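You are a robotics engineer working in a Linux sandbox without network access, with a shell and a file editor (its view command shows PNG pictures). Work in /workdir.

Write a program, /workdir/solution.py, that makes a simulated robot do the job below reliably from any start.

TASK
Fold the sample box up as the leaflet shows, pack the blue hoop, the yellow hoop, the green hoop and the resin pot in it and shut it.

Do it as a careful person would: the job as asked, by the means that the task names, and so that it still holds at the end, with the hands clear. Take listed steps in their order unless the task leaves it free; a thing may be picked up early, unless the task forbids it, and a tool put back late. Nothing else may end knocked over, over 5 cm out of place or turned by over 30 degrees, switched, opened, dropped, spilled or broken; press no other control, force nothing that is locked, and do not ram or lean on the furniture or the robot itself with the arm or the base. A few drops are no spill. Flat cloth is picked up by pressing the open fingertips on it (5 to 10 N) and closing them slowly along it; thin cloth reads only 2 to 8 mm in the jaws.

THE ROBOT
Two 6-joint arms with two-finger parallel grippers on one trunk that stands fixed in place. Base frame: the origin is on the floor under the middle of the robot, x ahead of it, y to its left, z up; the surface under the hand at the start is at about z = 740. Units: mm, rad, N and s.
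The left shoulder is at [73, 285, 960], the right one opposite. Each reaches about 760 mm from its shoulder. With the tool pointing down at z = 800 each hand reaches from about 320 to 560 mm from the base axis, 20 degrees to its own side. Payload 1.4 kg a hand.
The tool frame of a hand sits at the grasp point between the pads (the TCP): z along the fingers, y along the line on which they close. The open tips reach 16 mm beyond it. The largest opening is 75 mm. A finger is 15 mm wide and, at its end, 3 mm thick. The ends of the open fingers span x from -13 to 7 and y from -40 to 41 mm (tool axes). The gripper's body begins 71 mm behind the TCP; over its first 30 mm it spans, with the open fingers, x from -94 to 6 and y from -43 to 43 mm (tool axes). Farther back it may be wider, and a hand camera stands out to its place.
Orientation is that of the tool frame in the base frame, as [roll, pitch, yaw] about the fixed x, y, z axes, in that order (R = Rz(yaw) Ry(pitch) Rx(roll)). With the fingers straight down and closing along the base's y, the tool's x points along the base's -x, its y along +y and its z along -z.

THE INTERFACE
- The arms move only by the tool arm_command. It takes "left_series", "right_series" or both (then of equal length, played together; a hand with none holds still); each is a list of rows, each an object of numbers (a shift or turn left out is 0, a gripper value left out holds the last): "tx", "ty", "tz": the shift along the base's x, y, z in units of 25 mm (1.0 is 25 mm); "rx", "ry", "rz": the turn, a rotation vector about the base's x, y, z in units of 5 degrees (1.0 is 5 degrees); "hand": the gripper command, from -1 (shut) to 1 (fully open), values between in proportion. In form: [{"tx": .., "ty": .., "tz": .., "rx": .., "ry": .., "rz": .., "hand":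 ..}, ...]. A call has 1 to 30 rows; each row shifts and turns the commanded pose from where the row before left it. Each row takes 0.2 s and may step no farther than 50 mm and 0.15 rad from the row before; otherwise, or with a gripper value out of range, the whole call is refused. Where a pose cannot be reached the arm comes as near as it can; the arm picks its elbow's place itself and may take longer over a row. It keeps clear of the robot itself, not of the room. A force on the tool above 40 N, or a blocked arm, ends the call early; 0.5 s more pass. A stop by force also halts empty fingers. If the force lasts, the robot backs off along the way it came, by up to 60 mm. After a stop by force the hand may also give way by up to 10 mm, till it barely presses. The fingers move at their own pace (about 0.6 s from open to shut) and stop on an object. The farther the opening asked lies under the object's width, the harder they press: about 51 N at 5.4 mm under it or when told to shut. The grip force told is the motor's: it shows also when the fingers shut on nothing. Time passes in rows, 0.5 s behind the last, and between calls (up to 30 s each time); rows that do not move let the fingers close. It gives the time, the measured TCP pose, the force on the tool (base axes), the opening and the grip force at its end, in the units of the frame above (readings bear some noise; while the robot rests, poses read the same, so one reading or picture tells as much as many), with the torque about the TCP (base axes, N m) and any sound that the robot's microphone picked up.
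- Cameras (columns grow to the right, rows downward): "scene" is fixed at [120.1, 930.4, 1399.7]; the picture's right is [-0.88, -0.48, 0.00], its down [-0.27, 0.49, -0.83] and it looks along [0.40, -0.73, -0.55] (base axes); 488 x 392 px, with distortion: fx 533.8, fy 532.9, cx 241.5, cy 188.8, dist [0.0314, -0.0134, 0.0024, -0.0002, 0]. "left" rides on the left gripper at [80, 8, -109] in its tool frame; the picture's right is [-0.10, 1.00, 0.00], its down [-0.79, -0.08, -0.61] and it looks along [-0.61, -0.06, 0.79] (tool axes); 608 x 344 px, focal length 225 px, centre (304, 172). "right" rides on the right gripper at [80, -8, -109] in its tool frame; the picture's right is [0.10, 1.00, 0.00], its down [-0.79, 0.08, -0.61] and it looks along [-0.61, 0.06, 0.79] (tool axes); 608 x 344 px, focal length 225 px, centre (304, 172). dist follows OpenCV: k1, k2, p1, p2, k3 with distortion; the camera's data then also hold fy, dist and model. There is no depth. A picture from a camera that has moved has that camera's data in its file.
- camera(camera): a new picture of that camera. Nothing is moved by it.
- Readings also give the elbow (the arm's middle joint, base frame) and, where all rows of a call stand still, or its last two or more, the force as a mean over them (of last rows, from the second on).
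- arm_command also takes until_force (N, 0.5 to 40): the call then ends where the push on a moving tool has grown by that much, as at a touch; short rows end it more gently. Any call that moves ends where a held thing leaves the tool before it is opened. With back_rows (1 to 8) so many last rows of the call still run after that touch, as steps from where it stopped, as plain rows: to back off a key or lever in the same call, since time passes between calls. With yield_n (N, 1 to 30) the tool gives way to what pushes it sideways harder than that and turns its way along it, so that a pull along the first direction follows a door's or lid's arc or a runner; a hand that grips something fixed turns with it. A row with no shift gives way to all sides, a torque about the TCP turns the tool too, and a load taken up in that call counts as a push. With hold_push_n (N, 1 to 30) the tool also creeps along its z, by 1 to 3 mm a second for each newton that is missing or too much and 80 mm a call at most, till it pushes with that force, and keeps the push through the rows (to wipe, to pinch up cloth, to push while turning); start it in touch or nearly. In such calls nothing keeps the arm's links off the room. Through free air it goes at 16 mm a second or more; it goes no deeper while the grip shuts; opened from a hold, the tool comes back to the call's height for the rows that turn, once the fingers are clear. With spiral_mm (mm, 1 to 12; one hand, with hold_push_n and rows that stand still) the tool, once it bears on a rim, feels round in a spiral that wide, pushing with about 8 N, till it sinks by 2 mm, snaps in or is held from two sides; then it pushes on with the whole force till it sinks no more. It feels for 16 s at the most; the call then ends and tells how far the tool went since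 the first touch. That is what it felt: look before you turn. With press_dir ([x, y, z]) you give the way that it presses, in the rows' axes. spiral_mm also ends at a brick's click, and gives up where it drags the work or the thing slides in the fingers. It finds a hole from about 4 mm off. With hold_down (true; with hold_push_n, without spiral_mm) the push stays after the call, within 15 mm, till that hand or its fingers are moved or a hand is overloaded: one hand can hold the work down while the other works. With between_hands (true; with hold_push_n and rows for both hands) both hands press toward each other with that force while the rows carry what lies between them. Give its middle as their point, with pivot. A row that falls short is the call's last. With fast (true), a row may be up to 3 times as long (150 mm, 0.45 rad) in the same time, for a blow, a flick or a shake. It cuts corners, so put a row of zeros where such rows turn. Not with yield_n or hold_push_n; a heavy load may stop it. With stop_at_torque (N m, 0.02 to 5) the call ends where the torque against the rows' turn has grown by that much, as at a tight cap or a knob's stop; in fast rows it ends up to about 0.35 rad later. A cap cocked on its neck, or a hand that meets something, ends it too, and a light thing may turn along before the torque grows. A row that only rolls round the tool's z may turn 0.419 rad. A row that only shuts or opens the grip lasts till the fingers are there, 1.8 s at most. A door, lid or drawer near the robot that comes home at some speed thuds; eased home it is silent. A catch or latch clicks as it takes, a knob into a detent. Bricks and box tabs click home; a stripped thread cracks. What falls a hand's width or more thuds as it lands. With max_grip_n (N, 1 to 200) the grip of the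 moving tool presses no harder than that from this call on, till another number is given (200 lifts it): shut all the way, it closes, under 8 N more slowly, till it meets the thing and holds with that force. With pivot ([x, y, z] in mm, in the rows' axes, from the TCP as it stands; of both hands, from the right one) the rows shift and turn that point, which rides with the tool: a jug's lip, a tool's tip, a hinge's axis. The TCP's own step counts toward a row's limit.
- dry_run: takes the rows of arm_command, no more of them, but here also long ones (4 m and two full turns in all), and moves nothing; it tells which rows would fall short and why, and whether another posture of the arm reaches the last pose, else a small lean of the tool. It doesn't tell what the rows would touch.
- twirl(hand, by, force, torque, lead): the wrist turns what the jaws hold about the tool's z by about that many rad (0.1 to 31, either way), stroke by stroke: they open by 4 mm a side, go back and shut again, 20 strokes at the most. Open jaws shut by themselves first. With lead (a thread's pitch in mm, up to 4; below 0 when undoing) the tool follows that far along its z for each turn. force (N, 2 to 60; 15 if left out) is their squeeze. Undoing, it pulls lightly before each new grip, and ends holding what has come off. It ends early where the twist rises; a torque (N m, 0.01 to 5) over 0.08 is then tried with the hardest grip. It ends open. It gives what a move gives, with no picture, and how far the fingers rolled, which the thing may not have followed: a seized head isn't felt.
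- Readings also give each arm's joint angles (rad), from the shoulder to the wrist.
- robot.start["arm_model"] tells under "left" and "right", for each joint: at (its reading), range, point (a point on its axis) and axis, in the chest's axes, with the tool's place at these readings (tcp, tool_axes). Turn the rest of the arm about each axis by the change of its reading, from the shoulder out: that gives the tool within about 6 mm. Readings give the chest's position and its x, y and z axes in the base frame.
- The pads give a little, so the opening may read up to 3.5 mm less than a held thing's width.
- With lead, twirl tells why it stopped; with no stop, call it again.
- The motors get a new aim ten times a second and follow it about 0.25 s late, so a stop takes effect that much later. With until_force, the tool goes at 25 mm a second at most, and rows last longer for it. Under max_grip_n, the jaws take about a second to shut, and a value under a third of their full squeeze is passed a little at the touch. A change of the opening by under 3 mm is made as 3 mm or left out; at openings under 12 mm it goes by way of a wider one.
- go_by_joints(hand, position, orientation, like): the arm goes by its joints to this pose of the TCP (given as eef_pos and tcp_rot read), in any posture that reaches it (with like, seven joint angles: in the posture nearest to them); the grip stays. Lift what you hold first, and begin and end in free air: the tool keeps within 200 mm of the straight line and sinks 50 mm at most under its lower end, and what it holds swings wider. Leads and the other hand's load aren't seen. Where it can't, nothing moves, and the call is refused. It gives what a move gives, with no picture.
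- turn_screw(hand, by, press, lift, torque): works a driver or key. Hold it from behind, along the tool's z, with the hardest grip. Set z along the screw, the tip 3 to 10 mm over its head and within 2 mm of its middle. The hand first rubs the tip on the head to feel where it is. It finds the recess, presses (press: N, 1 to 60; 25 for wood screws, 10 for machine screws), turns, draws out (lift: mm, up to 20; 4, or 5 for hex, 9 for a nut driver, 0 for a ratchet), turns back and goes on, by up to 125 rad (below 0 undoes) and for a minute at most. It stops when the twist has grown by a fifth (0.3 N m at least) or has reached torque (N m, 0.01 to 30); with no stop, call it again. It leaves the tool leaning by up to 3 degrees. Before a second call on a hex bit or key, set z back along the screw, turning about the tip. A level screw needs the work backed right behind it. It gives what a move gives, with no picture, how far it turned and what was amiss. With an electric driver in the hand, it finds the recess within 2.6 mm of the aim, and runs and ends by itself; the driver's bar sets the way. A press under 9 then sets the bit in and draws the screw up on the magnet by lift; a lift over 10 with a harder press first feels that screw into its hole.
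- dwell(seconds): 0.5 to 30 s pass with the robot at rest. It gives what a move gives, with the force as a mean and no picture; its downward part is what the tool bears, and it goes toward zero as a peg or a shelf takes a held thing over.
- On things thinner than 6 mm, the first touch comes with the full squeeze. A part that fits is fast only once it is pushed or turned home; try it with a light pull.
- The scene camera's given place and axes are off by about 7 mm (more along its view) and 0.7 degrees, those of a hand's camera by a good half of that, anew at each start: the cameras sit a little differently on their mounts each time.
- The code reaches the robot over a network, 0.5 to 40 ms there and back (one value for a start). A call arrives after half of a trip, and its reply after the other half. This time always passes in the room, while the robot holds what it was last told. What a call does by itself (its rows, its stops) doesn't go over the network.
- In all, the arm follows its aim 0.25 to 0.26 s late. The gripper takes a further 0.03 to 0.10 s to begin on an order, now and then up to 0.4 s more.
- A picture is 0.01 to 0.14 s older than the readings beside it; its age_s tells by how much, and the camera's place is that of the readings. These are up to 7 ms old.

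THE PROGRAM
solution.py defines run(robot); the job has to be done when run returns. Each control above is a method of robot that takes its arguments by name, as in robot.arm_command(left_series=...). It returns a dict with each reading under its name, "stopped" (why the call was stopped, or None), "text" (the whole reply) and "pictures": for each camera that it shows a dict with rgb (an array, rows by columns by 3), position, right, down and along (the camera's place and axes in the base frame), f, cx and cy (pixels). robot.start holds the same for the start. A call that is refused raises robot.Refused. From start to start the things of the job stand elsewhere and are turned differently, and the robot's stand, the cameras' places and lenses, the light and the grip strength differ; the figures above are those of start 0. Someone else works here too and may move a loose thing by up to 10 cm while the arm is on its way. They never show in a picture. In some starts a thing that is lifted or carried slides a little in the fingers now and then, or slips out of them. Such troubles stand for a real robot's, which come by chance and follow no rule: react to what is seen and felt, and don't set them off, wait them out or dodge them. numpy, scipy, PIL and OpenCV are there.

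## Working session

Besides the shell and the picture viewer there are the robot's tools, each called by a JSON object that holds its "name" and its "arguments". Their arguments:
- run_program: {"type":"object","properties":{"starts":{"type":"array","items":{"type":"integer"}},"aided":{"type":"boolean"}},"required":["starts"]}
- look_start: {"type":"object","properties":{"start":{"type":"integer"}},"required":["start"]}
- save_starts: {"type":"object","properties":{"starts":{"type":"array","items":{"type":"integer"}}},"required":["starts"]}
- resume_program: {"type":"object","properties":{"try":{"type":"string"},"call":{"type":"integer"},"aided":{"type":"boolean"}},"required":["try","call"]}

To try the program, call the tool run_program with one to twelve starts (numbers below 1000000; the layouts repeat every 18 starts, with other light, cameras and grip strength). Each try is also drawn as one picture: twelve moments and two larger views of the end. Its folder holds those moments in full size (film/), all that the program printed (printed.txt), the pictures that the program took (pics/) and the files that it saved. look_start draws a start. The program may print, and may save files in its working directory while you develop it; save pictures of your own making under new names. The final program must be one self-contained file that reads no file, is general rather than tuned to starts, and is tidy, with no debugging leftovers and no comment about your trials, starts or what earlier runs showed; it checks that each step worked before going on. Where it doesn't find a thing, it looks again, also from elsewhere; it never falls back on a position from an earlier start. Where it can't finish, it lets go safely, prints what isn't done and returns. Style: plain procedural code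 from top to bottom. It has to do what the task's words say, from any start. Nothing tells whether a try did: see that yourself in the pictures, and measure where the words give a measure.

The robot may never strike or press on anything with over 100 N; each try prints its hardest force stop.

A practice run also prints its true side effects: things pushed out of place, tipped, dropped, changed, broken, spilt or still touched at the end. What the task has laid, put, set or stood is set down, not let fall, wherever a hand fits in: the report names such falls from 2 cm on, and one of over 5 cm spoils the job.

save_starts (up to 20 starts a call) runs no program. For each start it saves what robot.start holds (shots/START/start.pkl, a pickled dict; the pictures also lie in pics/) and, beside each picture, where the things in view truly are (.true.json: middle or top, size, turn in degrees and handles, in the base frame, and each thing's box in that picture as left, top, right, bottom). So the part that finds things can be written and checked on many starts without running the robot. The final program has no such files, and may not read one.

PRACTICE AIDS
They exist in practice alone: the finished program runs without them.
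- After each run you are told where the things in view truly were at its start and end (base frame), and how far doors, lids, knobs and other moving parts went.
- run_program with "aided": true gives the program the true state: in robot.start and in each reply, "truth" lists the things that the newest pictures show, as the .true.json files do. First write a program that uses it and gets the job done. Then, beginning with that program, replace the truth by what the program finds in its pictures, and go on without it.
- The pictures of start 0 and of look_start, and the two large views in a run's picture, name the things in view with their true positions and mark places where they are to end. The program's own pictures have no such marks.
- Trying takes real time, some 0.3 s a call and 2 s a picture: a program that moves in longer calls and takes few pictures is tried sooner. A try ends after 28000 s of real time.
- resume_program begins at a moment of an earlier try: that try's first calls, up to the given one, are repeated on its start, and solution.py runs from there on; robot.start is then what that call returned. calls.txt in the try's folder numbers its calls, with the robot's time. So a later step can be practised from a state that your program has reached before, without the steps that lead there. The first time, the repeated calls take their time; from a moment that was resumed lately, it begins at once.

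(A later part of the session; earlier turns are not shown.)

```bash
cd /workdir && cat src/p1.py
```

```text
"""Folds a mailer box from its flat blank, packs three hoops and a pot in it and shuts it.

Lengths are in mm, forces in N, joint angles in rad and all other angles in degrees. The hands' ways are
given in the box's frame: its origin lies on the table under the middle of the box's floor, u points from
the front wall to the lid, v to the left and z up. A waypoint is (fingertip, tool axes[, push[, opening]]).
"""
import itertools
import re

import cv2
import numpy as np
from scipy.ndimage import map_coordinates
from scipy.optimize import least_squares
from scipy.spatial.distance import cdist
from scipy.spatial.transform import Rotation

DEG = np.pi / 180
U, V, UP = np.eye(3)
ZERO = np.zeros(3)
DOWN = np.diag([-1., 1, -1])
TABLE = 740
HANDS = ('left', 'right')
OTHER = {'left': 'right', 'right': 'left'}
SIDE = {'left': 1, 'right': -1}

state = {}


# ---------------------------------------------------------------- geometry

def vec(*values):
    return np.array(values, float)


def unit(vector):
    return vector / np.linalg.norm(vector, axis=-1, keepdims=True)


def sin(angle):
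    return np.sin(angle * DEG)


def cos(angle):
    return np.cos(angle * DEG)


def lean(component):
    """The angle between a unit vector and the plane from which it has this component."""
    return abs(np.arcsin(np.clip(component, -1, 1))) / DEG


def spin(vector):
    """The rotation matrix of a rotation vector in degrees."""
    return Rotation.from_rotvec(vector * DEG).as_matrix()


def spin_of(matrix):
    return Rotation.from_matrix(matrix).as_rotvec() / DEG


def ray(out, angle):
    """The level direction out, raised by the angle."""
    return out * cos(angle) + UP * sin(angle)


def axes_of(closing, along=-UP):
    """Tool axes with the fingers along one direction and closing along another."""
    return np.array([np.cross(closing, along), closing, along]).T


# ---------------------------------------------------------------- the arms

LOW = vec(-2.583, -1.536, .035, -1.536, .035, -2.059)
HIGH = vec(3.019, 2.059, 3.054, 1.536, 3.107, 2.059)
LINKS = vec(20, 264, np.hypot(245, 60), 74)
BEND = np.arctan2(60, 245)
CUFF_TO_TCP = vec(44, 0, 166.4)
TIP = vec(2.5, 0, 16)
JOINT_LAG = vec(.03, .25, .17, .72, .75, .65) * DEG
JOINT_STIFFNESS = vec(250, 250, 220, 18, 14, 9) * 1000
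CAMERA_PLACE = {hand: vec(80, 7.8 * SIDE[hand], -109.2) for hand in HANDS}
CAMERA_AXES = {hand: spin(spin_of(vec((-.097 * s, -.787, -.609), (.995, -.077 * s, -.06 * s), (0, -.612, .791))))
               for hand, s in SIDE.items()}


def arm_points(hand, q):
    """Shoulder, elbow, wrist and cuff for joint angles of shape (..., 6)."""
    pitch = np.cumsum(q[..., :4] * vec(0, 1, 1, 1), -1) + vec(np.pi / 2, 0, -BEND, 0)
    out, up = np.cumsum(LINKS * np.sin(pitch), -1), np.cumsum(LINKS * np.cos(pitch), -1)
    yaw = -SIDE[hand] * q[..., :1]
    return np.stack([60 + out * np.cos(yaw), 300 * SIDE[hand] + out * np.sin(yaw), 960 + up], -1)


def forward(hand, q):
    """The TCP's pose for these joint angles."""
    s = -SIDE[hand]
    cuff = Rotation.from_euler('ZYX', np.stack([s * q[..., 0], q[..., 1:4].sum(-1), s * (q[..., 4] - np.pi / 2)], -1))
    axes = (cuff * Rotation.from_rotvec(s * q[..., 5:] * UP)).as_matrix()
    return arm_points(hand, q)[..., 3, :] + axes @ CUFF_TO_TCP, axes


def inverse(hand, tcp, axes):
    """The joint angles for poses of the TCP."""
    s = -SIDE[hand]
    cuff = tcp - axes @ CUFF_TO_TCP - vec(60, -300 * s, 960)
    yaw = np.arctan2(cuff[..., 1], cuff[..., 0])
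    ahead = np.cos(yaw)[..., None] * axes[..., 0, :] + np.sin(yaw)[..., None] * axes[..., 1, :]
    aside = np.cos(yaw)[..., None] * axes[..., 1, :] - np.sin(yaw)[..., None] * axes[..., 0, :]
    pitch = np.arctan2(ahead[..., 2], axes[..., 2, 2]) % (2 * np.pi)
    swing = -np.arcsin(np.clip(aside[..., 2], -1, 1))
    along = np.sin(pitch) * ahead[..., 0] + np.cos(pitch) * axes[..., 2, 0]
    roll = np.arctan2(np.cos(swing) * aside[..., 0] + np.sin(swing) * along,
                      np.cos(pitch) * ahead[..., 0] - np.sin(pitch) * axes[..., 2, 0])
    out = np.hypot(cuff[..., 0], cuff[..., 1]) - LINKS[0] - LINKS[3] * np.sin(pitch)
    up = cuff[..., 2] - LINKS[3] * np.cos(pitch)
    upper, fore = LINKS[1:3]
    elbow = np.arccos(np.clip((out ** 2 + up ** 2 - upper ** 2 - fore ** 2) / (2 * upper * fore), -1, 1))
    shoulder = np.arctan2(out, up) - np.arctan2(fore * np.sin(elbow), upper + fore * np.cos(elbow))
    return np.stack([s * yaw, shoulder, elbow + BEND, pitch - shoulder - elbow - BEND, np.pi / 2 + s * swing,
                     s * roll], -1)


def sag(q):
    """How far gravity bends the joints beyond their readings."""
    fore, pitch = q[1] + q[2] - BEND, q[1:4].sum()
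    return DEG * vec(0, 0, -.7 * np.sin(fore), .75 * np.sin(pitch) * np.sin(q[4]), .3 * np.cos(pitch) * np.cos(q[4]), 0)


def true_tool(hand, q, errors):
    """Where the TCP truly is. The errors are those of the joints (6), the base (3) and the camera's mount (6)."""
    tcp, axes = forward(hand, q + errors[:6] * DEG + sag(q))
    return tcp + errors[6:9], axes


def true_camera(hand, q, errors):
    tcp, axes = true_tool(hand, q, errors)
    return tcp + axes @ (CAMERA_PLACE[hand] + errors[12:]), axes @ spin(errors[9:12]) @ CAMERA_AXES[hand]


def joints_for(hand, tip, axes):
    """The joint readings at which the fingertip truly has this pose in the base frame."""
    errors = state['errors'][hand]
    q = inverse(hand, tip - axes @ TIP - errors[6:9], axes) - errors[:6] * DEG
    return q - sag(q - sag(q))


def joint_torques(hand, q, push):
    """The joint torques with which the fingertip exerts this force and torque."""
    tcp, axes = forward(hand, q + np.vstack([np.zeros(6), np.eye(6) * 1e-5]))
    tip = tcp + axes @ TIP
    return np.c_[tip[1:] - tip[0], spin_of(axes[1:] @ axes[0].T) * DEG] @ push / 1e-5


# ---------------------------------------------------------------- moving

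def to_base(point, axes):
    origin, frame = state['box']
    return origin + frame @ point, frame @ axes


def to_box(point, axes):
    origin, frame = state['box']
    return (point - origin) @ frame, frame.T @ axes


def reading(hand):
    reply = state['reply']
    return vec(*reply[hand + '_eef_pos']), Rotation.from_euler('xyz', reply[hand + '_tcp_rot']).as_matrix()


def opening_of(hand):
    return state['reply'][hand + '_opening']


def measured(hand):
    """The fingertip's true pose in the base frame."""
    tcp, axes = true_tool(hand, inverse(hand, *reading(hand)), state['errors'][hand])
    return tcp + axes @ TIP, axes


def where(hand):
    return to_box(*measured(hand))


def aim_of(hand):
    return to_box(*state[hand]['aim'])


def restart(hand):
    """Takes the measured pose as the commanded one, as the robot does after a stop."""
    state[hand] = {'command': reading(hand), 'aim': measured(hand), 'push': np.zeros(6), 'lag': np.zeros(6)}


def command(**arguments):
    reply = state['reply'] = state['robot'].arm_command(**arguments)
    if re.search(r'heard.*click', reply['text']):
        note_lock()
    return reply


def gripper_value(opening):
    return float(np.clip(opening / 37.5 - 1, -1, 1))


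def grip(hand, opening, force=200):
    """Opens or shuts the fingers and gives the opening they come to."""
    command(**{hand + '_series': [{'hand': gripper_value(opening)}]}, max_grip_n=force)
    return opening_of(hand)


def subdivide(hand, way, step, turn):
    """Cuts a way into small steps in the base frame."""
    (tip, axes), push, opening = state[hand]['aim'], state[hand]['push'], opening_of(hand)
    steps = []
    for point in way:
        new_tip, new_axes = to_base(*point[:2])
        new_push = np.r_[point[2] if len(point) > 2 else ZERO, ZERO][:6]
        new_push = (new_push.reshape(2, 3) @ state['box'][1].T).ravel()
        new_opening = point[3] if len(point) > 3 else opening
        twist = spin_of(new_axes @ axes.T)
        count = 1 + int(max(np.linalg.norm(new_tip - tip) / step, np.linalg.norm(twist) / turn,
                            np.linalg.norm((new_push - push)[:3]) / 4))
        for k in np.arange(1, count + 1) / count:
            steps.append((tip + (new_tip - tip) * k, spin(twist * k) @ axes, push + (new_push - push) * k,
                          opening + (new_opening - opening) * k if len(point) > 3 else None))
        tip, axes, push, opening = new_tip, new_axes, new_push, new_opening
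    return steps


def row_for(hand, tip, axes, push, opening):
    """The next row. It leads the soft joints by their friction and by what the push bends them."""
    arm = state[hand]
    q = joints_for(hand, tip, axes)
    arm['lag'] = np.clip(arm['lag'] + (q - joints_for(hand, *arm['aim'])) / (.25 * DEG), -1, 1)
    q = q + JOINT_LAG * arm['lag'] + joint_torques(hand, q, push) / JOINT_STIFFNESS
    tcp, turned = forward(hand, np.clip(q, LOW + vec(0, 0, BEND, 0, 0, 0) + .005, HIGH - .005))
    shift, twist = tcp - arm['command'][0], spin_of(turned @ arm['command'][1].T)
    scale = 1 / max(1, np.linalg.norm(shift) / 49, np.linalg.norm(twist) / 8.4)
    arm.update(command=(arm['command'][0] + shift * scale, spin(twist * scale) @ arm['command'][1]),
               aim=(tip, axes), push=push)
    row = dict(zip(('tx', 'ty', 'tz', 'rx', 'ry', 'rz'), map(float, np.r_[shift / 25, twist / 5] * scale)))
    return row if opening is None else dict(row, hand=gripper_value(opening))


def drive(ways, step=25, turn=5.2, opening=None, settle=False, **options):
    """Moves one hand or both along their ways, and raises an error where they are held up.

    An opening is asked for in the first row. With settle the way ends in free air, and what the joints fall
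    short there is made up for from then on.
    """
    steps = {hand: subdivide(hand, way, step, turn) for hand, way in ways.items()}
    count, done = max(map(len, steps.values())), 0
    while done < count:
        series = {}
        for hand in ways:
            points = (steps[hand] + steps[hand][-1:] * count)[done:min(count, done + 30)]
            series[hand + '_series'] = rows = [row_for(hand, *point) for point in points]
            if opening is not None and not done:
                rows[0]['hand'] = gripper_value(opening)
        reply = command(**series, **options)
        stop = reply['stopped'] or ''
        short = [hand for hand in ways if hand + ' hand out of reach' in reply['text']]
        missed = max([np.linalg.norm(reading(hand)[0] - state[hand]['command'][0]) for hand in short], default=0)
        for hand in HANDS:
            if hand in ways and "row's line" in stop:
                state[hand]['command'][0][2], state[hand]['aim'][0][2] = reading(hand)[0][2], measured(hand)[0][2]
            elif stop and (hand in ways or hand + ' hand' in stop) or hand in short:
                restart(hand)
        released = re.search(r'row (\d+).*left the tool', stop)
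        if 'as was asked' in stop:
            return
        if missed > 30 or stop and not released and "row's line" not in stop:
            raise RuntimeError(f'the arm was held up ({stop or "out of reach"})')
        done += max(1, int(released[1])) if released else 30
    for hand in ways if settle else ():
        wanted, read, told = forward(hand, joints_for(hand, *state[hand]['aim'])), reading(hand), state[hand]['command']
        state[hand]['command'] = (told[0] + .7 * (read[0] - wanted[0]),
                                  spin(.7 * spin_of(read[1] @ wanted[1].T)) @ told[1])


def go(hand, way, **options):
    drive({hand: way}, **options)


def parking_pose(hand):
    return to_box(vec(300, 330 * SIDE[hand], 930), DOWN)


def joint_way(hand, goal, detour):
    """The poses of a way by the joints that bends toward the parking pose and is never under its lower end."""
    start, errors = aim_of(hand), state['errors'][hand]
    first, last, parked = (joints_for(hand, *to_base(*pose)) for pose in (start, goal, parking_pose(hand)))
    shares = np.linspace(0, 1, 41)[:, None]
    straight = first + (last - first) * shares
    joints = straight + detour * np.sin(np.pi * shares) * (parked - straight) * (1, 1, 1, 1, 1, 0)
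    tcp, axes = forward(hand, joints)
    pace = np.max([abs(np.diff(joints, axis=0)).max(1) / .11, np.linalg.norm(np.diff(tcp, axis=0), axis=1) / 35,
                   np.linalg.norm(spin_of(axes[1:] @ axes[:-1].swapaxes(1, 2)), axis=1) / 6.5], 0)
    pace, way = np.r_[0, np.cumsum(pace)], []
    for share in np.linspace(0, pace[-1], int(pace[-1]) + 2)[1:-1]:
        tcp, axes = true_tool(hand, vec(*[np.interp(share, pace, column) for column in joints.T]), errors)
        tip, axes = to_box(tcp + axes @ TIP, axes)
        way.append((vec(tip[0], tip[1], max(tip[2], min(start[0][2], goal[0][2]))), axes))
    return way + [goal]


def travel(hand, tip, axes, opening=None):
    """Goes by the joints to a pose in free air, round the other arm."""
    def gap(way):
        own = room_taken(hand, way, 75)
        return (cdist(own[:, :3], other[:, :3]) - own[:, 3:] - other[:, 3]).min()

    other = room_taken(OTHER[hand], [aim_of(OTHER[hand])], opening_of(OTHER[hand]))
    enough = min(30, gap([aim_of(hand), (tip, axes)]) - 3)
    way = max((joint_way(hand, (tip, axes), detour) for detour in (0, .25, .5, .75, 1)),
              key=lambda way: min(gap(way), enough))
    options = {} if opening is None else {'opening': opening, 'max_grip_n': 200}
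    go(hand, way, step=45, turn=8, settle=True, **options)


def rise(hand, height):
    tip, axes = aim_of(hand)
    if tip[2] < height - 20:
        go(hand, [(vec(tip[0], tip[1], height), axes)])


def hover(hand, tip, axes, opening=None, height=75):
    """Brings the hand over a pose, above the walls of the box."""
    rise(hand, min(height, 75))
    travel(hand, vec(tip[0], tip[1], height), axes, opening)


def park(hand):
    """Takes the hand out of the other's way."""
    if np.linalg.norm(aim_of(hand)[0] - parking_pose(hand)[0]) > 30:
        rise(hand, 110)
        travel(hand, *parking_pose(hand))


def touch(hand, tip, axes):
    """Lowers the fingertip until it meets something and gives how far above this pose that was."""
    go(hand, [(tip + UP * 8, axes)], step=15, settle=True)
    go(hand, [(tip - UP * 6, axes)], step=3, until_force=3)
    return where(hand)[0][2] - tip[2]


def let_go(hand, height=75):
    """Takes a pressing fingertip off, straight up from where it has got to."""
    tip, axes = where(hand)
    go(hand, [(tip + UP * 5, axes), (vec(tip[0], tip[1], height), axes)], step=15, settle=True)


def withdraw():
    """Opens the fingers a little, draws them back along themselves and parks both hands, the higher one first."""
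    hands = sorted(HANDS, key=lambda hand: -where(hand)[0][2])
    for hand in hands:
        restart(hand)
        tip, axes = where(hand)
        if tip[2] < 140:
            grip(hand, opening_of(hand) + 12)
            go(hand, [(tip + unit(UP - axes[:, 2]) * 60, axes)], step=12)
    for hand in hands:
        park(hand)


# ---------------------------------------------------------------- choosing a way

TIP_CORNERS = vec((-4.5, -2, 0), (-4.5, 2, 0), (4, -2, 0), (4, 2, 0))
STIFF_LINE = unit(CUFF_TO_TCP + TIP)
GRID_ORIGIN, GRID_STEP, GRID_SIZE = vec(0, -500, 700), 10, (80, 100, 65)
ATTITUDES = np.array([spin(vec(sin(way), -cos(way), 0) * tilt) @ spin(UP * roll) @ DOWN
                      for tilt in range(0, 61, 5)
                      for way in np.linspace(0, 360, max(1, int(sin(tilt) * 72)), endpoint=False)
                      for roll in range(0, 360, 10)])


def overhang(axes, direction):
    """How far the end of the shut fingers stands out from the fingertip in this direction."""
    return (TIP_CORNERS @ axes.T @ direction).max()


def hand_spheres(opening):
    """Spheres (x, y, z, radius) that fill the fingers, the gripper and its camera, from the fingertip."""
    spheres = []
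    for back in (8, 18, 30, 44, 58, 72, 87):
        radius = 1 + .1 * back
        spheres += [(x, s * (opening / 2 + radius), 16 - back, radius) for s in (1, -1)
                    for x in np.linspace(6.5 - radius, radius - 2 - .95 * back, 2 + back // 22)]
    spheres += [(x, y, -88, 18) for x in (-78, -44, -10) for y in (-36, 0, 36)]
    spheres += [(-44, 0, -120, 36), (-44, 0, -166, 36), (80, 0, -109, 22), (50, 0, -115, 12), (22, 0, -118, 12)]
    return vec(*spheres) - np.r_[TIP, 0]


def postures(hand, tips, axes, opening=None):
    """For poses in the box's frame: how far the joints are from their limits, or the arm's spheres."""
    (origin, frame), errors = state['box'], state['errors'][hand]
    tips, axes = origin + tips @ frame.T, frame @ axes
    q = inverse(hand, tips - axes @ TIP - errors[6:9], axes) - errors[:6] * DEG
    if opening is None:
        return np.minimum(np.minimum(q - LOW, HIGH - q).min(-1), (q[..., 2] - BEND) / 2 - .1)
    shape, joints = hand_spheres(opening), arm_points(hand, q) + errors[6:9]
    share = np.maximum(0, 1 - abs(np.r_[0:1:.2, 1:2:1 / 6, 2, 2.5][:, None] - np.arange(4)))
    wrist, cuff = joints[..., 2:3, :], joints[..., 3:, :]
    across_arm = np.cross(UP, joints[..., :1, :] - vec(60, 300 * SIDE[hand], 960) - errors[6:9])
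    motor = cuff + unit(np.cross(cuff - wrist, across_arm)) * vec([38], [74])
    centres = np.concatenate([tips[..., None, :] + shape[:, :3] @ axes.swapaxes(-1, -2), share @ joints, motor], -2)
    radii = np.r_[shape[:, 3], [38] * (len(share) - 2), 48, 42, 34, 34]
    return np.concatenate([centres, np.broadcast_to(radii[:, None], centres.shape[:-1] + (1,))], -1)


def room_taken(hand, way, opening=0):
    """The spheres that the arm fills along a way."""
    return postures(hand, vec(*[p[0] for p in way]), vec(*[p[1] for p in way]), opening).reshape(-1, 4)


def obstacles(*spheres):
    """A grid of the distances from these spheres, up to 90 mm."""
    grid = np.full(GRID_SIZE, 90.)
    for *centre, radius in np.vstack(spheres):
        cell, reach = (centre - GRID_ORIGIN) / GRID_STEP, (radius + 90) / GRID_STEP
        window = tuple(map(slice, *np.clip([cell - reach, cell + reach + 1], 0, GRID_SIZE).astype(int)))
        x, y, z = ((index - middle) ** 2 for index, middle in zip(np.ogrid[window], cell))
        grid[window] = np.minimum(grid[window], np.sqrt(x + y + z) * GRID_STEP - radius)
    return grid


def cheapest(hand, tips, axes, costs, avoid=None, opening=0, margin=.15, room=15):
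    """Of n ways, as tips (n, k, 3) and axes (n, k, 3, 3), the cheapest: its cost and its index.

    Coming near a joint limit, the table, the robot's stand or the obstacles to avoid adds to the cost.
    """
    shape = (len(costs), max(tips.shape[-2], axes.shape[-3]), 3)
    tips, axes = np.broadcast_to(tips, shape), np.broadcast_to(axes, shape + (3,))
    spare = postures(hand, tips, axes).min(1)
    costs = costs + 300 * np.maximum(0, margin - spare) + 1000 * (spare < 0)
    best = (np.inf, 0)
    for some in np.array_split(np.argsort(costs), 1 + len(costs) // 100):
        if costs[some[0]] > best[0]:
            break
        spheres = postures(hand, tips[some], axes[some], opening).reshape(len(some), -1, 4)
        x, _, z, radius = spheres.transpose(2, 0, 1)
        gaps = np.minimum(z - TABLE, np.hypot(np.maximum(0, x - 170), np.maximum(0, z - 852)))
        gaps = np.where(radius > 9.9, gaps, np.inf)
        if avoid is not None:
            cells = ((spheres[..., :3] - GRID_ORIGIN) / GRID_STEP).transpose(2, 0, 1)
            gaps = np.minimum(gaps, map_coordinates(avoid, cells, order=1, cval=90))
        gaps = (gaps - radius).min(1)
        total = costs[some] + 2 * np.maximum(0, room - gaps) + 3 * np.maximum(0, 8 - gaps)
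        best = min(best, (total.min(), some[total.argmin()]))
    return best


def choose(hands, options, make_way, cost, **limits):
    """Tries the hands with every combination of options; gives the best's cost, hand, options and way."""
    combinations = list(itertools.product(*options))
    ways = [make_way(*combination) for combination in combinations]
    tips, axes = (vec(*[[point[i] for point in way] for way in ways]) for i in (0, 1))
    costs = vec(*[cost(*combination) for combination in combinations])
    (total, index), hand = min((cheapest(hand, tips, axes, costs, **limits), hand) for hand in hands)
    return total, hand, combinations[index], ways[index]
```

```bash
cd /workdir && cat src/p2.py
```

```text
# ---------------------------------------------------------------- the box

CARD = 2.8


def mirrored(*half):
    return [*half, *[(u, -v) for u, v in reversed(half)]]


def lay_out_panels():
    """Each panel's parent, a point of its crease, the way out from there and its outline in the flat blank."""
    panels = {
        'floor': (None, (0, 0), U, mirrored((-69.1, 86.5), (69, 86.5))),
        'front wall': ('floor', (-69.1, 0), -U, mirrored((-117, 87.5), (-69.1, 87.5))),
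        'wall top': ('front wall', (-117, 0), -U, mirrored((-123.8, 83.5), (-117, 83.5))),
        'inner wall': ('wall top', (-123.8, 0), -U, mirrored((-171.3, 80.7), (-123.8, 83.5))),
        'back wall': ('floor', (69, 0), U, mirrored((69, 87), (117.4, 87))),
        'lid': ('back wall', (117.4, 0), U, mirrored((117.4, 83), (245.4, 83))),
        'lid flap': ('lid', (245.4, 0), U, mirrored((245.4, 77), (284.2, 65)))}
    for side, s in SIDE.items():
        for name, parent, crease, out, outline in (
                ('tab', 'inner wall', (-171.3, 0), -U, ((-171.3, 29), (-174.3, 31), (-174.3, 64), (-171.3, 66))),
                ('side', 'floor', (0, 86.5), V * s, ((-67, 86.5), (-67, 135), (67, 135), (67, 86.5))),
                ('front ear', side + ' side', (-65.7, 0), -U,
                 ((-65.7, 90), (-126, 90), (-126, 122.5), (-104.5, 133), (-65.7, 133))),
                ('back ear', side + ' side', (65.7, 0), U,
                 ((65.7, 90), (120.7, 90), (120.7, 122.5), (101, 133), (65.7, 133))),
                ('lid wing', 'lid', (195, 81.7), V * s,
                 ((124, 81.7), (125.5, 92), (130, 98.5), (145, 110.5), (166, 122), (222.5, 122), (237.5, 81.7)))):
            panels[f'{side} {name}'] = (parent, vec(*crease) * (1, s), out, vec(*outline) * (1, s))
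    return {name: (parent, vec(*crease, CARD / 2), out, vec(*[(u, v, CARD / 2) for u, v in outline]))
            for name, (parent, crease, out, outline) in panels.items()}


def rim_of(corners):
    """Points every 4 mm round a polygon, and the rim's direction at each, which is zero at the corners."""
    points, directions = [], []
    for start, end in zip(corners, np.roll(corners, -1, 0)):
        shares = np.linspace(0, 1, 1 + int(np.linalg.norm(end - start) / 4), endpoint=False)[:, None]
        points.append(start + (end - start) * shares)
        directions.append(unit(end - start) * (shares > 0))
    return np.vstack(points), np.vstack(directions)


PANELS = lay_out_panels()
RIMS = {name: rim_of(panel[3]) for name, panel in PANELS.items()}
FLAT = dict.fromkeys(PANELS, 0.)
FRONT = ('front wall', 'wall top', 'inner wall')
LOCKED = dict.fromkeys((*FRONT, 'left side', 'right side', 'left front ear', 'right front ear'), 90.)


def lineage(name):
    return [] if name is None else [name] + lineage(PANELS[name][0])


def panel_poses(angles):
    """For each panel, the shift and the turn that take it from the flat blank to its folded place."""
    poses = {None: (ZERO, np.eye(3))}
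    for name, (parent, crease, out, _) in PANELS.items():
        shift, turn = poses[parent]
        folded = turn @ spin(np.cross(out, UP) * angles[name])
        poses[name] = (shift + turn @ crease - folded @ crease, folded)
    return poses


def set_box(x, y, yaw):
    state['box'] = (vec(x, y, TABLE), spin(UP * yaw))


def box_pose():
    origin, frame = state['box']
    return vec(origin[0], origin[1], np.arctan2(frame[1, 0], frame[0, 0]) / DEG)


# ---------------------------------------------------------------- seeing

def prepare(camera, picture):
    """A picture with its camera's pose and with maps of its light and of where it shows card (1) or none (-1)."""
    rgb, focal, centre = picture['rgb'], picture['f'], vec(picture['cx'], picture['cy'])
    if 'dist' in picture:
        lens = vec((focal, 0, centre[0]), (0, picture['fy'], centre[1]), (0, 0, 1))
        rgb = cv2.undistort(rgb, lens, vec(*picture['dist']), None, lens * vec(1, focal / picture['fy'], 1))
    axes = spin(spin_of(vec(picture['right'], picture['down'], picture['along']).T))
    view = {'focal': focal, 'centre': centre, 'pose': (vec(*picture['position']), axes)}
    if camera in HANDS:
        tool = axes @ CAMERA_AXES[camera].T
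        view['joints'] = inverse(camera, view['pose'][0] - tool @ CAMERA_PLACE[camera], tool)
        view['pose'] = true_camera(camera, view['joints'], state['errors'][camera])
    rgb = cv2.GaussianBlur(rgb.astype(np.float32), (0, 0), .7)
    if camera not in state['white']:
        state['white'][camera] = np.median(rgb[rgb[..., 2] >= np.percentile(rgb[..., 2], 85)], 0)
    rgb = view['rgb'] = rgb / state['white'][camera]
    light = view['light'] = rgb.mean(2)
    tint = view['tint'] = (rgb[..., 0] - rgb[..., 2]) / (3 * light + .15)
    card = np.clip((tint - .055) / .035, -1, 1)
    view['card'] = card * (light > np.where(card > 0, .15, .42)) * (tint < .22)
    return view


def take(camera):
    return prepare(camera, state['robot'].camera(camera=camera)['pictures'][camera])


def project(view, pose, points):
    """The pixels of points for a camera of this pose; those behind it lie far outside the picture."""
    local = (points - pose[0]) @ pose[1]
    return view['centre'] + view['focal'] * local[..., :2] / np.maximum(local[..., 2:], 5)


def pixel_values(image, pixels):
    return map_coordinates(image, [pixels[..., 1], pixels[..., 0]], order=1, cval=0)


def outline(view, pose, angles):
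    """The box's outline as the camera sees it: its points, their panels and the outward normals in the picture."""
    height, width = view['light'].shape
    mask = np.zeros((2 * height, 2 * width), np.uint8)
    poses, faces, tangents, owners = panel_poses(angles), [], [], []
    for name, (points, directions) in RIMS.items():
        shift, turn = poses[name]
        both = shift + (points[:, None] + vec(UP, -UP) * CARD / 2) @ turn.T
        ahead = (both[:, 0] - pose[0]) @ pose[1][:, 2] > 15
        if ahead.any():
            corners = (project(view, pose, both[ahead]).reshape(-1, 2) * 32).astype(np.int32)
            cv2.fillConvexPoly(mask, cv2.convexHull(corners), 1, shift=4)
        keep = ahead & directions.any(1)
        faces.append(both[keep])
        tangents.append(directions[keep] @ turn.T)
        owners += [name] * keep.sum()
    faces, tangents = np.vstack(faces), np.vstack(tangents)
    pixels = project(view, pose, faces)
    along = project(view, pose, faces[:, 0] + tangents) - pixels[:, 0]
    normals = unit(along[:, ::-1] * (1, -1) + 1e-9)
    faces, pixels, normals = np.vstack([faces] * 2), np.vstack([pixels] * 2), np.vstack([normals, -normals])
    outer = np.arange(len(faces)), np.einsum('nfk,nk->nf', pixels, normals).argmax(1)
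    covered = pixel_values(mask, 2 * (pixels[outer][:, None] + normals[:, None] * vec(-1.5, 1, 2.5, 4.5)[:, None]))
    free = (covered == (1, 0, 0, 0)).all(1)
    return faces[outer][free], np.array(owners * 2)[free], normals[free], mask[::2, ::2]


def edge_offsets(view, pixels, normals, reach):
    """How far along the normals card gives way to the table, and for which pixels it does so within reach."""
    offsets = np.arange(-reach - 3, reach + 3.1, .5)
    lines = pixels[:, None] + normals[:, None] * offsets[:, None]
    card, light, tint = (pixel_values(view[key], lines) for key in ('card', 'light', 'tint'))
    colour = tint * (light + .05)
    drop = (colour[:, 4:-8] - colour[:, 8:-4]) * (card[:, :-12] > .3) * (card[:, 12:] < -.3)
    peak = np.clip(drop.argmax(1), 1, drop.shape[1] - 2)
    before, at, after = (drop[np.arange(len(peak)), peak + k] for k in (-1, 0, 1))
    found = (at > .015) & (at >= before) & (at >= after)
    return offsets[peak + 6] + .25 * (before - after) / np.minimum(before - 2 * at + after, -1e-5), found


def fit_box(view, pose, angles, pivot, spread, bends, reaches):
    """Fits the box's outline to a picture; gives the camera's pose in the box's frame, the angles and the support.

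    The box may turn about the pivot and shift, with the spread as standard deviations, and its creases may
    give by the bends. The support is the number of outline points on an edge, and their share.
    """
    spread = np.r_[spread, list(bends.values())]
    change, fitted, turned = np.zeros(len(spread)), pose, dict(angles)
    for reach in reaches:
        points, owners, normals, _ = outline(view, fitted, turned)
        pixels = project(view, fitted, points)
        offsets, found = edge_offsets(view, pixels, normals, reach)
        inward = ((pixels - view['centre']) * normals).sum(1) / view['focal']
        depth = (points - fitted[0]) @ fitted[1][:, 2]
        slope = np.c_[normals, -inward] @ fitted[1].T * (view['focal'] / depth)[:, None]
        columns, poses = [np.cross(points - pivot, slope) * DEG, slope], panel_poses(turned)
        for name in bends:
            (shift, turn), (_, crease, out, _) = poses[name], PANELS[name]
            moved = np.isin(owners, [other for other in PANELS if name in lineage(other)])
            columns.append(np.cross(points - shift - turn @ crease, slope) @ turn @ np.cross(out, UP) * DEG * moved)
        slopes, step = np.column_stack(columns), 0 * change
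        for _ in range(4):
            weighted = slopes.T * found / (1 + ((offsets - slopes @ step) / (.3 + reach / 6)) ** 2) / (1 + reach / 2)
            step = np.linalg.solve(weighted @ slopes + np.diag(spread ** -2), weighted @ offsets - change / spread ** 2)
        change += step
        back = spin(-change[:3])
        fitted = (pivot + back @ (pose[0] - pivot - change[3:6]), back @ pose[1])
        turned.update({name: angles[name] + bend for name, bend in zip(bends, change[6:])})
    beside = pixel_values(view['card'], pixels[:, None] + normals[:, None] * vec(-3, 3)[:, None])
    support = (found & (abs(offsets) < 1.5)).sum()
    return fitted, turned, (support, support / max(1, support, (abs(beside) > .3).all(1).sum()))


def search(view, image, inside, outside, around, reach, step, turns):
    """The place (x, y, yaw) round a given one at which a shape has the image high inside and low outside."""
    shifts = np.arange(-reach, reach + .1, step)
    places = vec(*itertools.product(around[0] + shifts, around[1] + shifts, [TABLE]))
    image, best = cv2.GaussianBlur(image, (0, 0), 1.5), (-np.inf,)
    for yaw in around[2] + turns:
        pixels = project(view, view['pose'], places[:, None] + np.vstack([inside, outside]) @ spin(UP * yaw).T)
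        values = cv2.remap(image, pixels.astype(np.float32), None, cv2.INTER_NEAREST)
        scores = values[:, :len(inside)].mean(1) - values[:, len(inside):].mean(1)
        best = max(best, (scores.max(), *places[scores.argmax(), :2], yaw))
    return vec(*best[1:])


def search_box(view, reach, step, turns):
    """Looks for the box, folded as it is, round the place where it was."""
    above = {'focal': 400, 'centre': vec(300, 300), 'light': np.zeros((600, 600))}
    eye = to_box(*view['pose'])[0]
    pose = (eye, axes_of(unit(np.cross(U, U * 55 - eye)), unit(U * 55 - eye)))
    above['focal'] = np.linalg.norm(eye - U * 55) * .8
    points, _, normals, _ = outline(above, pose, state['angles'])
    points, aside = points[::4], normals[::4] @ pose[1][:, :2].T
    sight = points - eye
    aside = unit(aside - sight * aside[:, 2:] / sight[:, 2:]) * (4 + .6 * step)
    set_box(*search(view, view['card'], points - aside, points + aside, box_pose(), reach, step, turns))


def fit_flat(view):
    """The pose of the camera over the flat blank, from the picture alone, or None."""
    pose = to_box(*view['pose'])
    pivot = pose[0] + pose[1][:, 2] * 150
    pose, _, (count, share) = fit_box(view, pose, FLAT, pivot, vec(4, 4, 4, 25, 25, 25), {},
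                                      (30, 30, 20, 20, 12, 8, 5, 3, 3, 3))
    return pose if count > 70 and share > .75 else None


def fingertips(view):
    """The pixels of the open fingers' tips, in a hand's own picture."""
    tips = []
    for left in (215, 335):
        patch = cv2.resize(view['light'][125:185, left:left + 60], None, fx=4, fy=4)
        dark = patch < (np.percentile(patch[-20:], 8) + min(np.median(patch[:20]), .7)) / 2
        dark = cv2.morphologyEx(dark.astype(np.uint8), cv2.MORPH_OPEN, np.ones((7, 7)))
        count, labels, stats, _ = cv2.connectedComponentsWithStats(dark)
        if count < 2:
            return np.full((2, 2), np.nan)
        rows, columns = np.nonzero(labels == 1 + stats[1:, cv2.CC_STAT_AREA].argmax())
        tips.append((left + (columns[rows < rows.min() + 14].mean() + .5) / 4 - .5, 124.5 + rows.min() / 4))
    return vec(*tips)


def solve_errors(sightings):
    """Finds the errors of both arms and the blank's place that best explain the views of the blank."""
    tip_corners = vec((6.5, -39.4, 16), (6.5, 39.4, 16))
    usual = np.r_[[3] * 6, [10] * 3, [.5] * 3, [4] * 3]

    def misfits(guess):
        set_box(*guess[:3])
        out = []
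        for hand, errors in zip(HANDS, guess[3:].reshape(2, -1)):
            out.append(errors / usual)
            for view in sightings[hand]:
                (place, axes), seen = to_box(*true_camera(hand, view['joints'], errors)), view['seen']
                out += [spin_of(seen[1] @ axes.T) / .3, place - seen[0] + 150 * (axes - seen[1])[:, 2]]
            if sightings[hand]:
                mount = (CAMERA_PLACE[hand] + errors[12:], spin(errors[9:12]) @ CAMERA_AXES[hand])
                tips = np.nanmedian([view['tips'] for view in sightings[hand]], 0)
                out.append(np.nan_to_num(project(sightings[hand][0], mount, tip_corners) - tips).ravel() / .4)
        return np.concatenate(out)

    guess = np.r_[box_pose(), state['errors']['left'], state['errors']['right']]
    guess = least_squares(misfits, guess, loss='soft_l1', f_scale=2, x_scale=np.r_[10, 10, 2, usual, usual],
                          max_nfev=15).x
    set_box(*guess[:3])
    for hand, errors in zip(HANDS, guess[3:].reshape(2, -1)):
        q = joints_for(hand, *state[hand]['aim'])
        state['errors'][hand] = errors
        tcp, axes = true_tool(hand, q, errors)
        state[hand]['aim'] = (tcp + axes @ TIP, axes)


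def viewpoints(hand, count):
    """Poses from which the hand's camera sees the blank well, in postures as unlike each other as can be."""
    random = np.random.default_rng(0)
    axes = ATTITUDES[random.integers(len(ATTITUDES), size=6000)]
    tips = random.uniform((-130, -130, 60), (130, 130, 110), (len(axes), 3))
    eyes, sights = tips + axes @ (CAMERA_PLACE[hand] - TIP), axes @ CAMERA_AXES[hand]
    corners = np.vstack([PANELS[name][3] for name in PANELS if 'ear' in name or 'wing' in name or 'wall' in name])
    local = (corners - eyes[:, None]) @ sights
    x, y = local[..., 0] / np.maximum(local[..., 2], 1), local[..., 1] / np.maximum(local[..., 2], 1)
    shown = ((abs(x) < 1.3) & (y > -.72) & (y < np.where(abs(x) < .7, 0, .3))).mean(1)
    good = (lean(axes[:, 2, 2]) > 52) & (postures(hand, tips[:, None], axes[:, None])[:, 0] > .12)
    spheres = postures(hand, tips, axes, 75)
    good &= ((spheres[..., 0] - spheres[..., 3] > 175) | (spheres[..., 2] - spheres[..., 3] > 870)).all(1)
    other = room_taken(OTHER[hand], [aim_of(OTHER[hand])], 75)
    for *centre, radius in other[other[:, 3] > 17]:
        good &= (np.linalg.norm(spheres[..., :3] - centre, axis=-1) - spheres[..., 3] > radius + 30).all(1)
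    good &= shown >= min(.6, np.percentile(shown[good], 60))
    tips, axes = tips[good], axes[good]
    joints = vec(*[joints_for(hand, *to_base(*pose)) for pose in zip(tips, axes)]) * (1, 1.5, 1, 1.5, 1.5, .6)
    chosen = [int(np.argmax(shown[good] - .3 * np.linalg.norm(joints - joints.mean(0), axis=1)))]
    while len(chosen) < count:
        chosen.append(cdist(joints, joints[chosen]).min(1).argmax())
    chosen[1:] = sorted(chosen[1:], key=lambda index: joints[index, 5])
    return [(tips[index], axes[index]) for index in chosen]


def find_blank():
    """Finds the flat blank and measures on it how the arms and their cameras differ from their readings."""
    sightings = {hand: [] for hand in HANDS}
    first = {camera: prepare(camera, picture) for camera, picture in state['robot'].start['pictures'].items()}
    search_box(first['scene'], 260, 13, np.arange(0, 360, 5))
    for hand in HANDS:
        park(OTHER[hand])
        for pose in viewpoints(hand, 9):
            travel(hand, *pose, 75)
            view, before = take(hand), state['box']
            if len(sightings[hand]) < 2:
                search_box(view, 72, 8, np.arange(-12, 13, 3))
            view.update(seen=fit_flat(view), tips=fingertips(view))
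            state['box'] = before
            if view['seen']:
                sightings[hand].append(view)
                solve_errors(sightings)
        if len(sightings[hand]) < 5:
            raise RuntimeError('the flat blank was not found')
    park('right')


def rim_contrast(view, pose, angles, name):
    """How sharply the light changes across a panel's free edges, which also shows them in front of other card."""
    name = name.replace('wall top', 'inner wall')
    (points, directions), (_, crease, out, _), (shift, turn) = RIMS[name], PANELS[name], panel_poses(angles)[name]
    free = directions.any(1) & ((points - crease) @ out > 12)
    pixels, ahead = (project(view, pose, shift + (points + directions * k)[free] @ turn.T) for k in (0, 1))
    lines = pixels[:, None] + unit((ahead - pixels)[:, None, ::-1] * (1, -1) + 1e-9) * np.arange(-3, 4)[:, None]
    light, card = pixel_values(view['light'], lines[:, 1:-1]), pixel_values(view['card'], lines)
    seen = (card.max(1) > .5) & (abs(card[:, [0, -1]]) > .3).all(1)
    return np.where(seen, np.minimum(abs(np.diff(np.log(light + .05))).sum(1), .5), .1).mean()


def likeliest_angle(view, pose, angles, name):
    """The angle of a panel that best fits the card and the edges in the picture; in doubt, the expected one."""
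    def score(angle):
        trial = {**angles, name: angle}
        cover = (outline(view, pose, trial)[3] * view['card']).sum()
        return cover + 2500 * rim_contrast(view, pose, trial, name) - 2 * abs(angle - angles[name])

    return max(range(-60 if 'ear' in name else 0, 130, 3), key=score)


def expect(angles):
    """Notes the angles that panels should have come to; the next look tells whether they have."""
    state['angles'].update(angles)
    state['doubtful'] = [*dict.fromkeys([*state['doubtful'], *angles])]


def note_lock():
    """Notes that the tabs are home, which holds the front wall, the sides and their front ears square."""
    state['angles'].update(LOCKED)
    state.update(locked=LOCKED, doubtful=[name for name in state['doubtful'] if name not in LOCKED])


def look(hand):
    """Measures the box's place and angles with a hand's camera; the doubtful panels may be at any angle."""
    view, before, doubtful = take(hand), state['box'], state['doubtful']
    spread = vec(.4, .4, 3, 8, 8, 1.5)
    bends = {name: 4 for name, angle in state['angles'].items()
             if (angle or name in doubtful) and name not in state['locked']}
    for reach, step, turn in ((0, 0, 0), (36, 6, 12), (130, 10, 45)):
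        state['box'] = before
        if reach:
            search_box(view, reach, step, np.arange(-turn, turn + 1, 3))
        tip, angles = where(hand)[0], dict(state['angles'])
        pose = fit_box(view, to_box(*view['pose']), angles, tip, spread, {}, (14, 10, 6))[0]
        for name in doubtful:
            angles[name] = likeliest_angle(view, pose, angles, name)
        pose, angles, (count, share) = fit_box(view, pose, angles, tip, spread, bends, (8, 5, 3, 3))
        state['support'] = count, share
        if count > 35 and share > .65:
            frame, tip = view['pose'][1] @ pose[1].T, measured(hand)[0]
            yaw = np.arctan2(frame[1, 0], frame[0, 0]) / DEG
            set_box(*(tip - spin(UP * yaw) @ (pose[0] + (tip - view['pose'][0]) @ frame))[:2], yaw)
            state.update(angles=angles, doubtful=[])
            return True
    state['box'] = before
    return False


def viewpoint(hands, target, distance):
    """The hand and its pose from which the camera best looks down on a point, ahead of the fingers."""
    plans = []
    for hand in hands:
        sights = ATTITUDES @ CAMERA_AXES[hand] @ unit(vec(0, -.3, 1))
        tips = target - distance * sights - ATTITUDES @ (CAMERA_PLACE[hand] - TIP)
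        costs = 90 - lean(sights[:, 2]) + 8 * np.linalg.norm(ATTITUDES - aim_of(hand)[1], axis=(1, 2))
        cost, index = cheapest(hand, tips[:, None], ATTITUDES[:, None], costs, margin=.1)
        plans.append((cost, hand, tips[index], ATTITUDES[index]))
    return min(plans, key=lambda plan: plan[0])[1:]


def view_from_above(hand, target, distance):
    park(OTHER[hand])
    _, tip, axes = viewpoint([hand], target, distance)
    rise(hand, min(tip[2], 90))
    travel(hand, tip, axes)


def observe(hand):
    """Looks at the box from where the hand is and, where that isn't enough, from elsewhere."""
    if look(hand):
        return
    for target, distance in ((U * 20, 330), (U * 70, 400), (-U * 30, 400)):
        view_from_above(hand, target, distance)
        if look(hand):
            return
    raise RuntimeError('the box was lost from sight')


BOARD = vec(80, 85, 8)


def match_board(view, around, reach, step, turns):
    """The place of the grey board in a picture, near a given one."""
    grey = np.clip((.76 - view['light']) / .08, -1, 1) * (view['light'] > .36)
    grey = np.where(view['card'] > .5, -1, grey).astype(np.float32)
    square = rim_of(vec((-80, -80, 0), (-80, 80, 0), (80, 80, 0), (80, -80, 0)))[0][::4] / 80
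    inside, outside = (square * (BOARD + margin) + UP * BOARD[2] for margin in (-2 - step * .7, 2 + step * .7))
    return search(view, grey, inside, outside, around, reach, step, turns)


def find_board():
    """Finds the board with the things, to the right of the blank, so that the box can be kept clear of it."""
    board = box_pose() * (1, 1, 0) - (0, 270, 0)
    for reach, step, turns in ((180, 12, np.arange(0, 90, 9)), (60, 6, np.arange(0, 180, 6))):
        view_from_above('right', to_box(vec(*board[:2], TABLE), DOWN)[0], 380)
        view = take('right')
        board = match_board(view, board, reach, step, turns)
    state['board'] = match_board(view, board, 8, 2, np.arange(-4, 5, 2))
```

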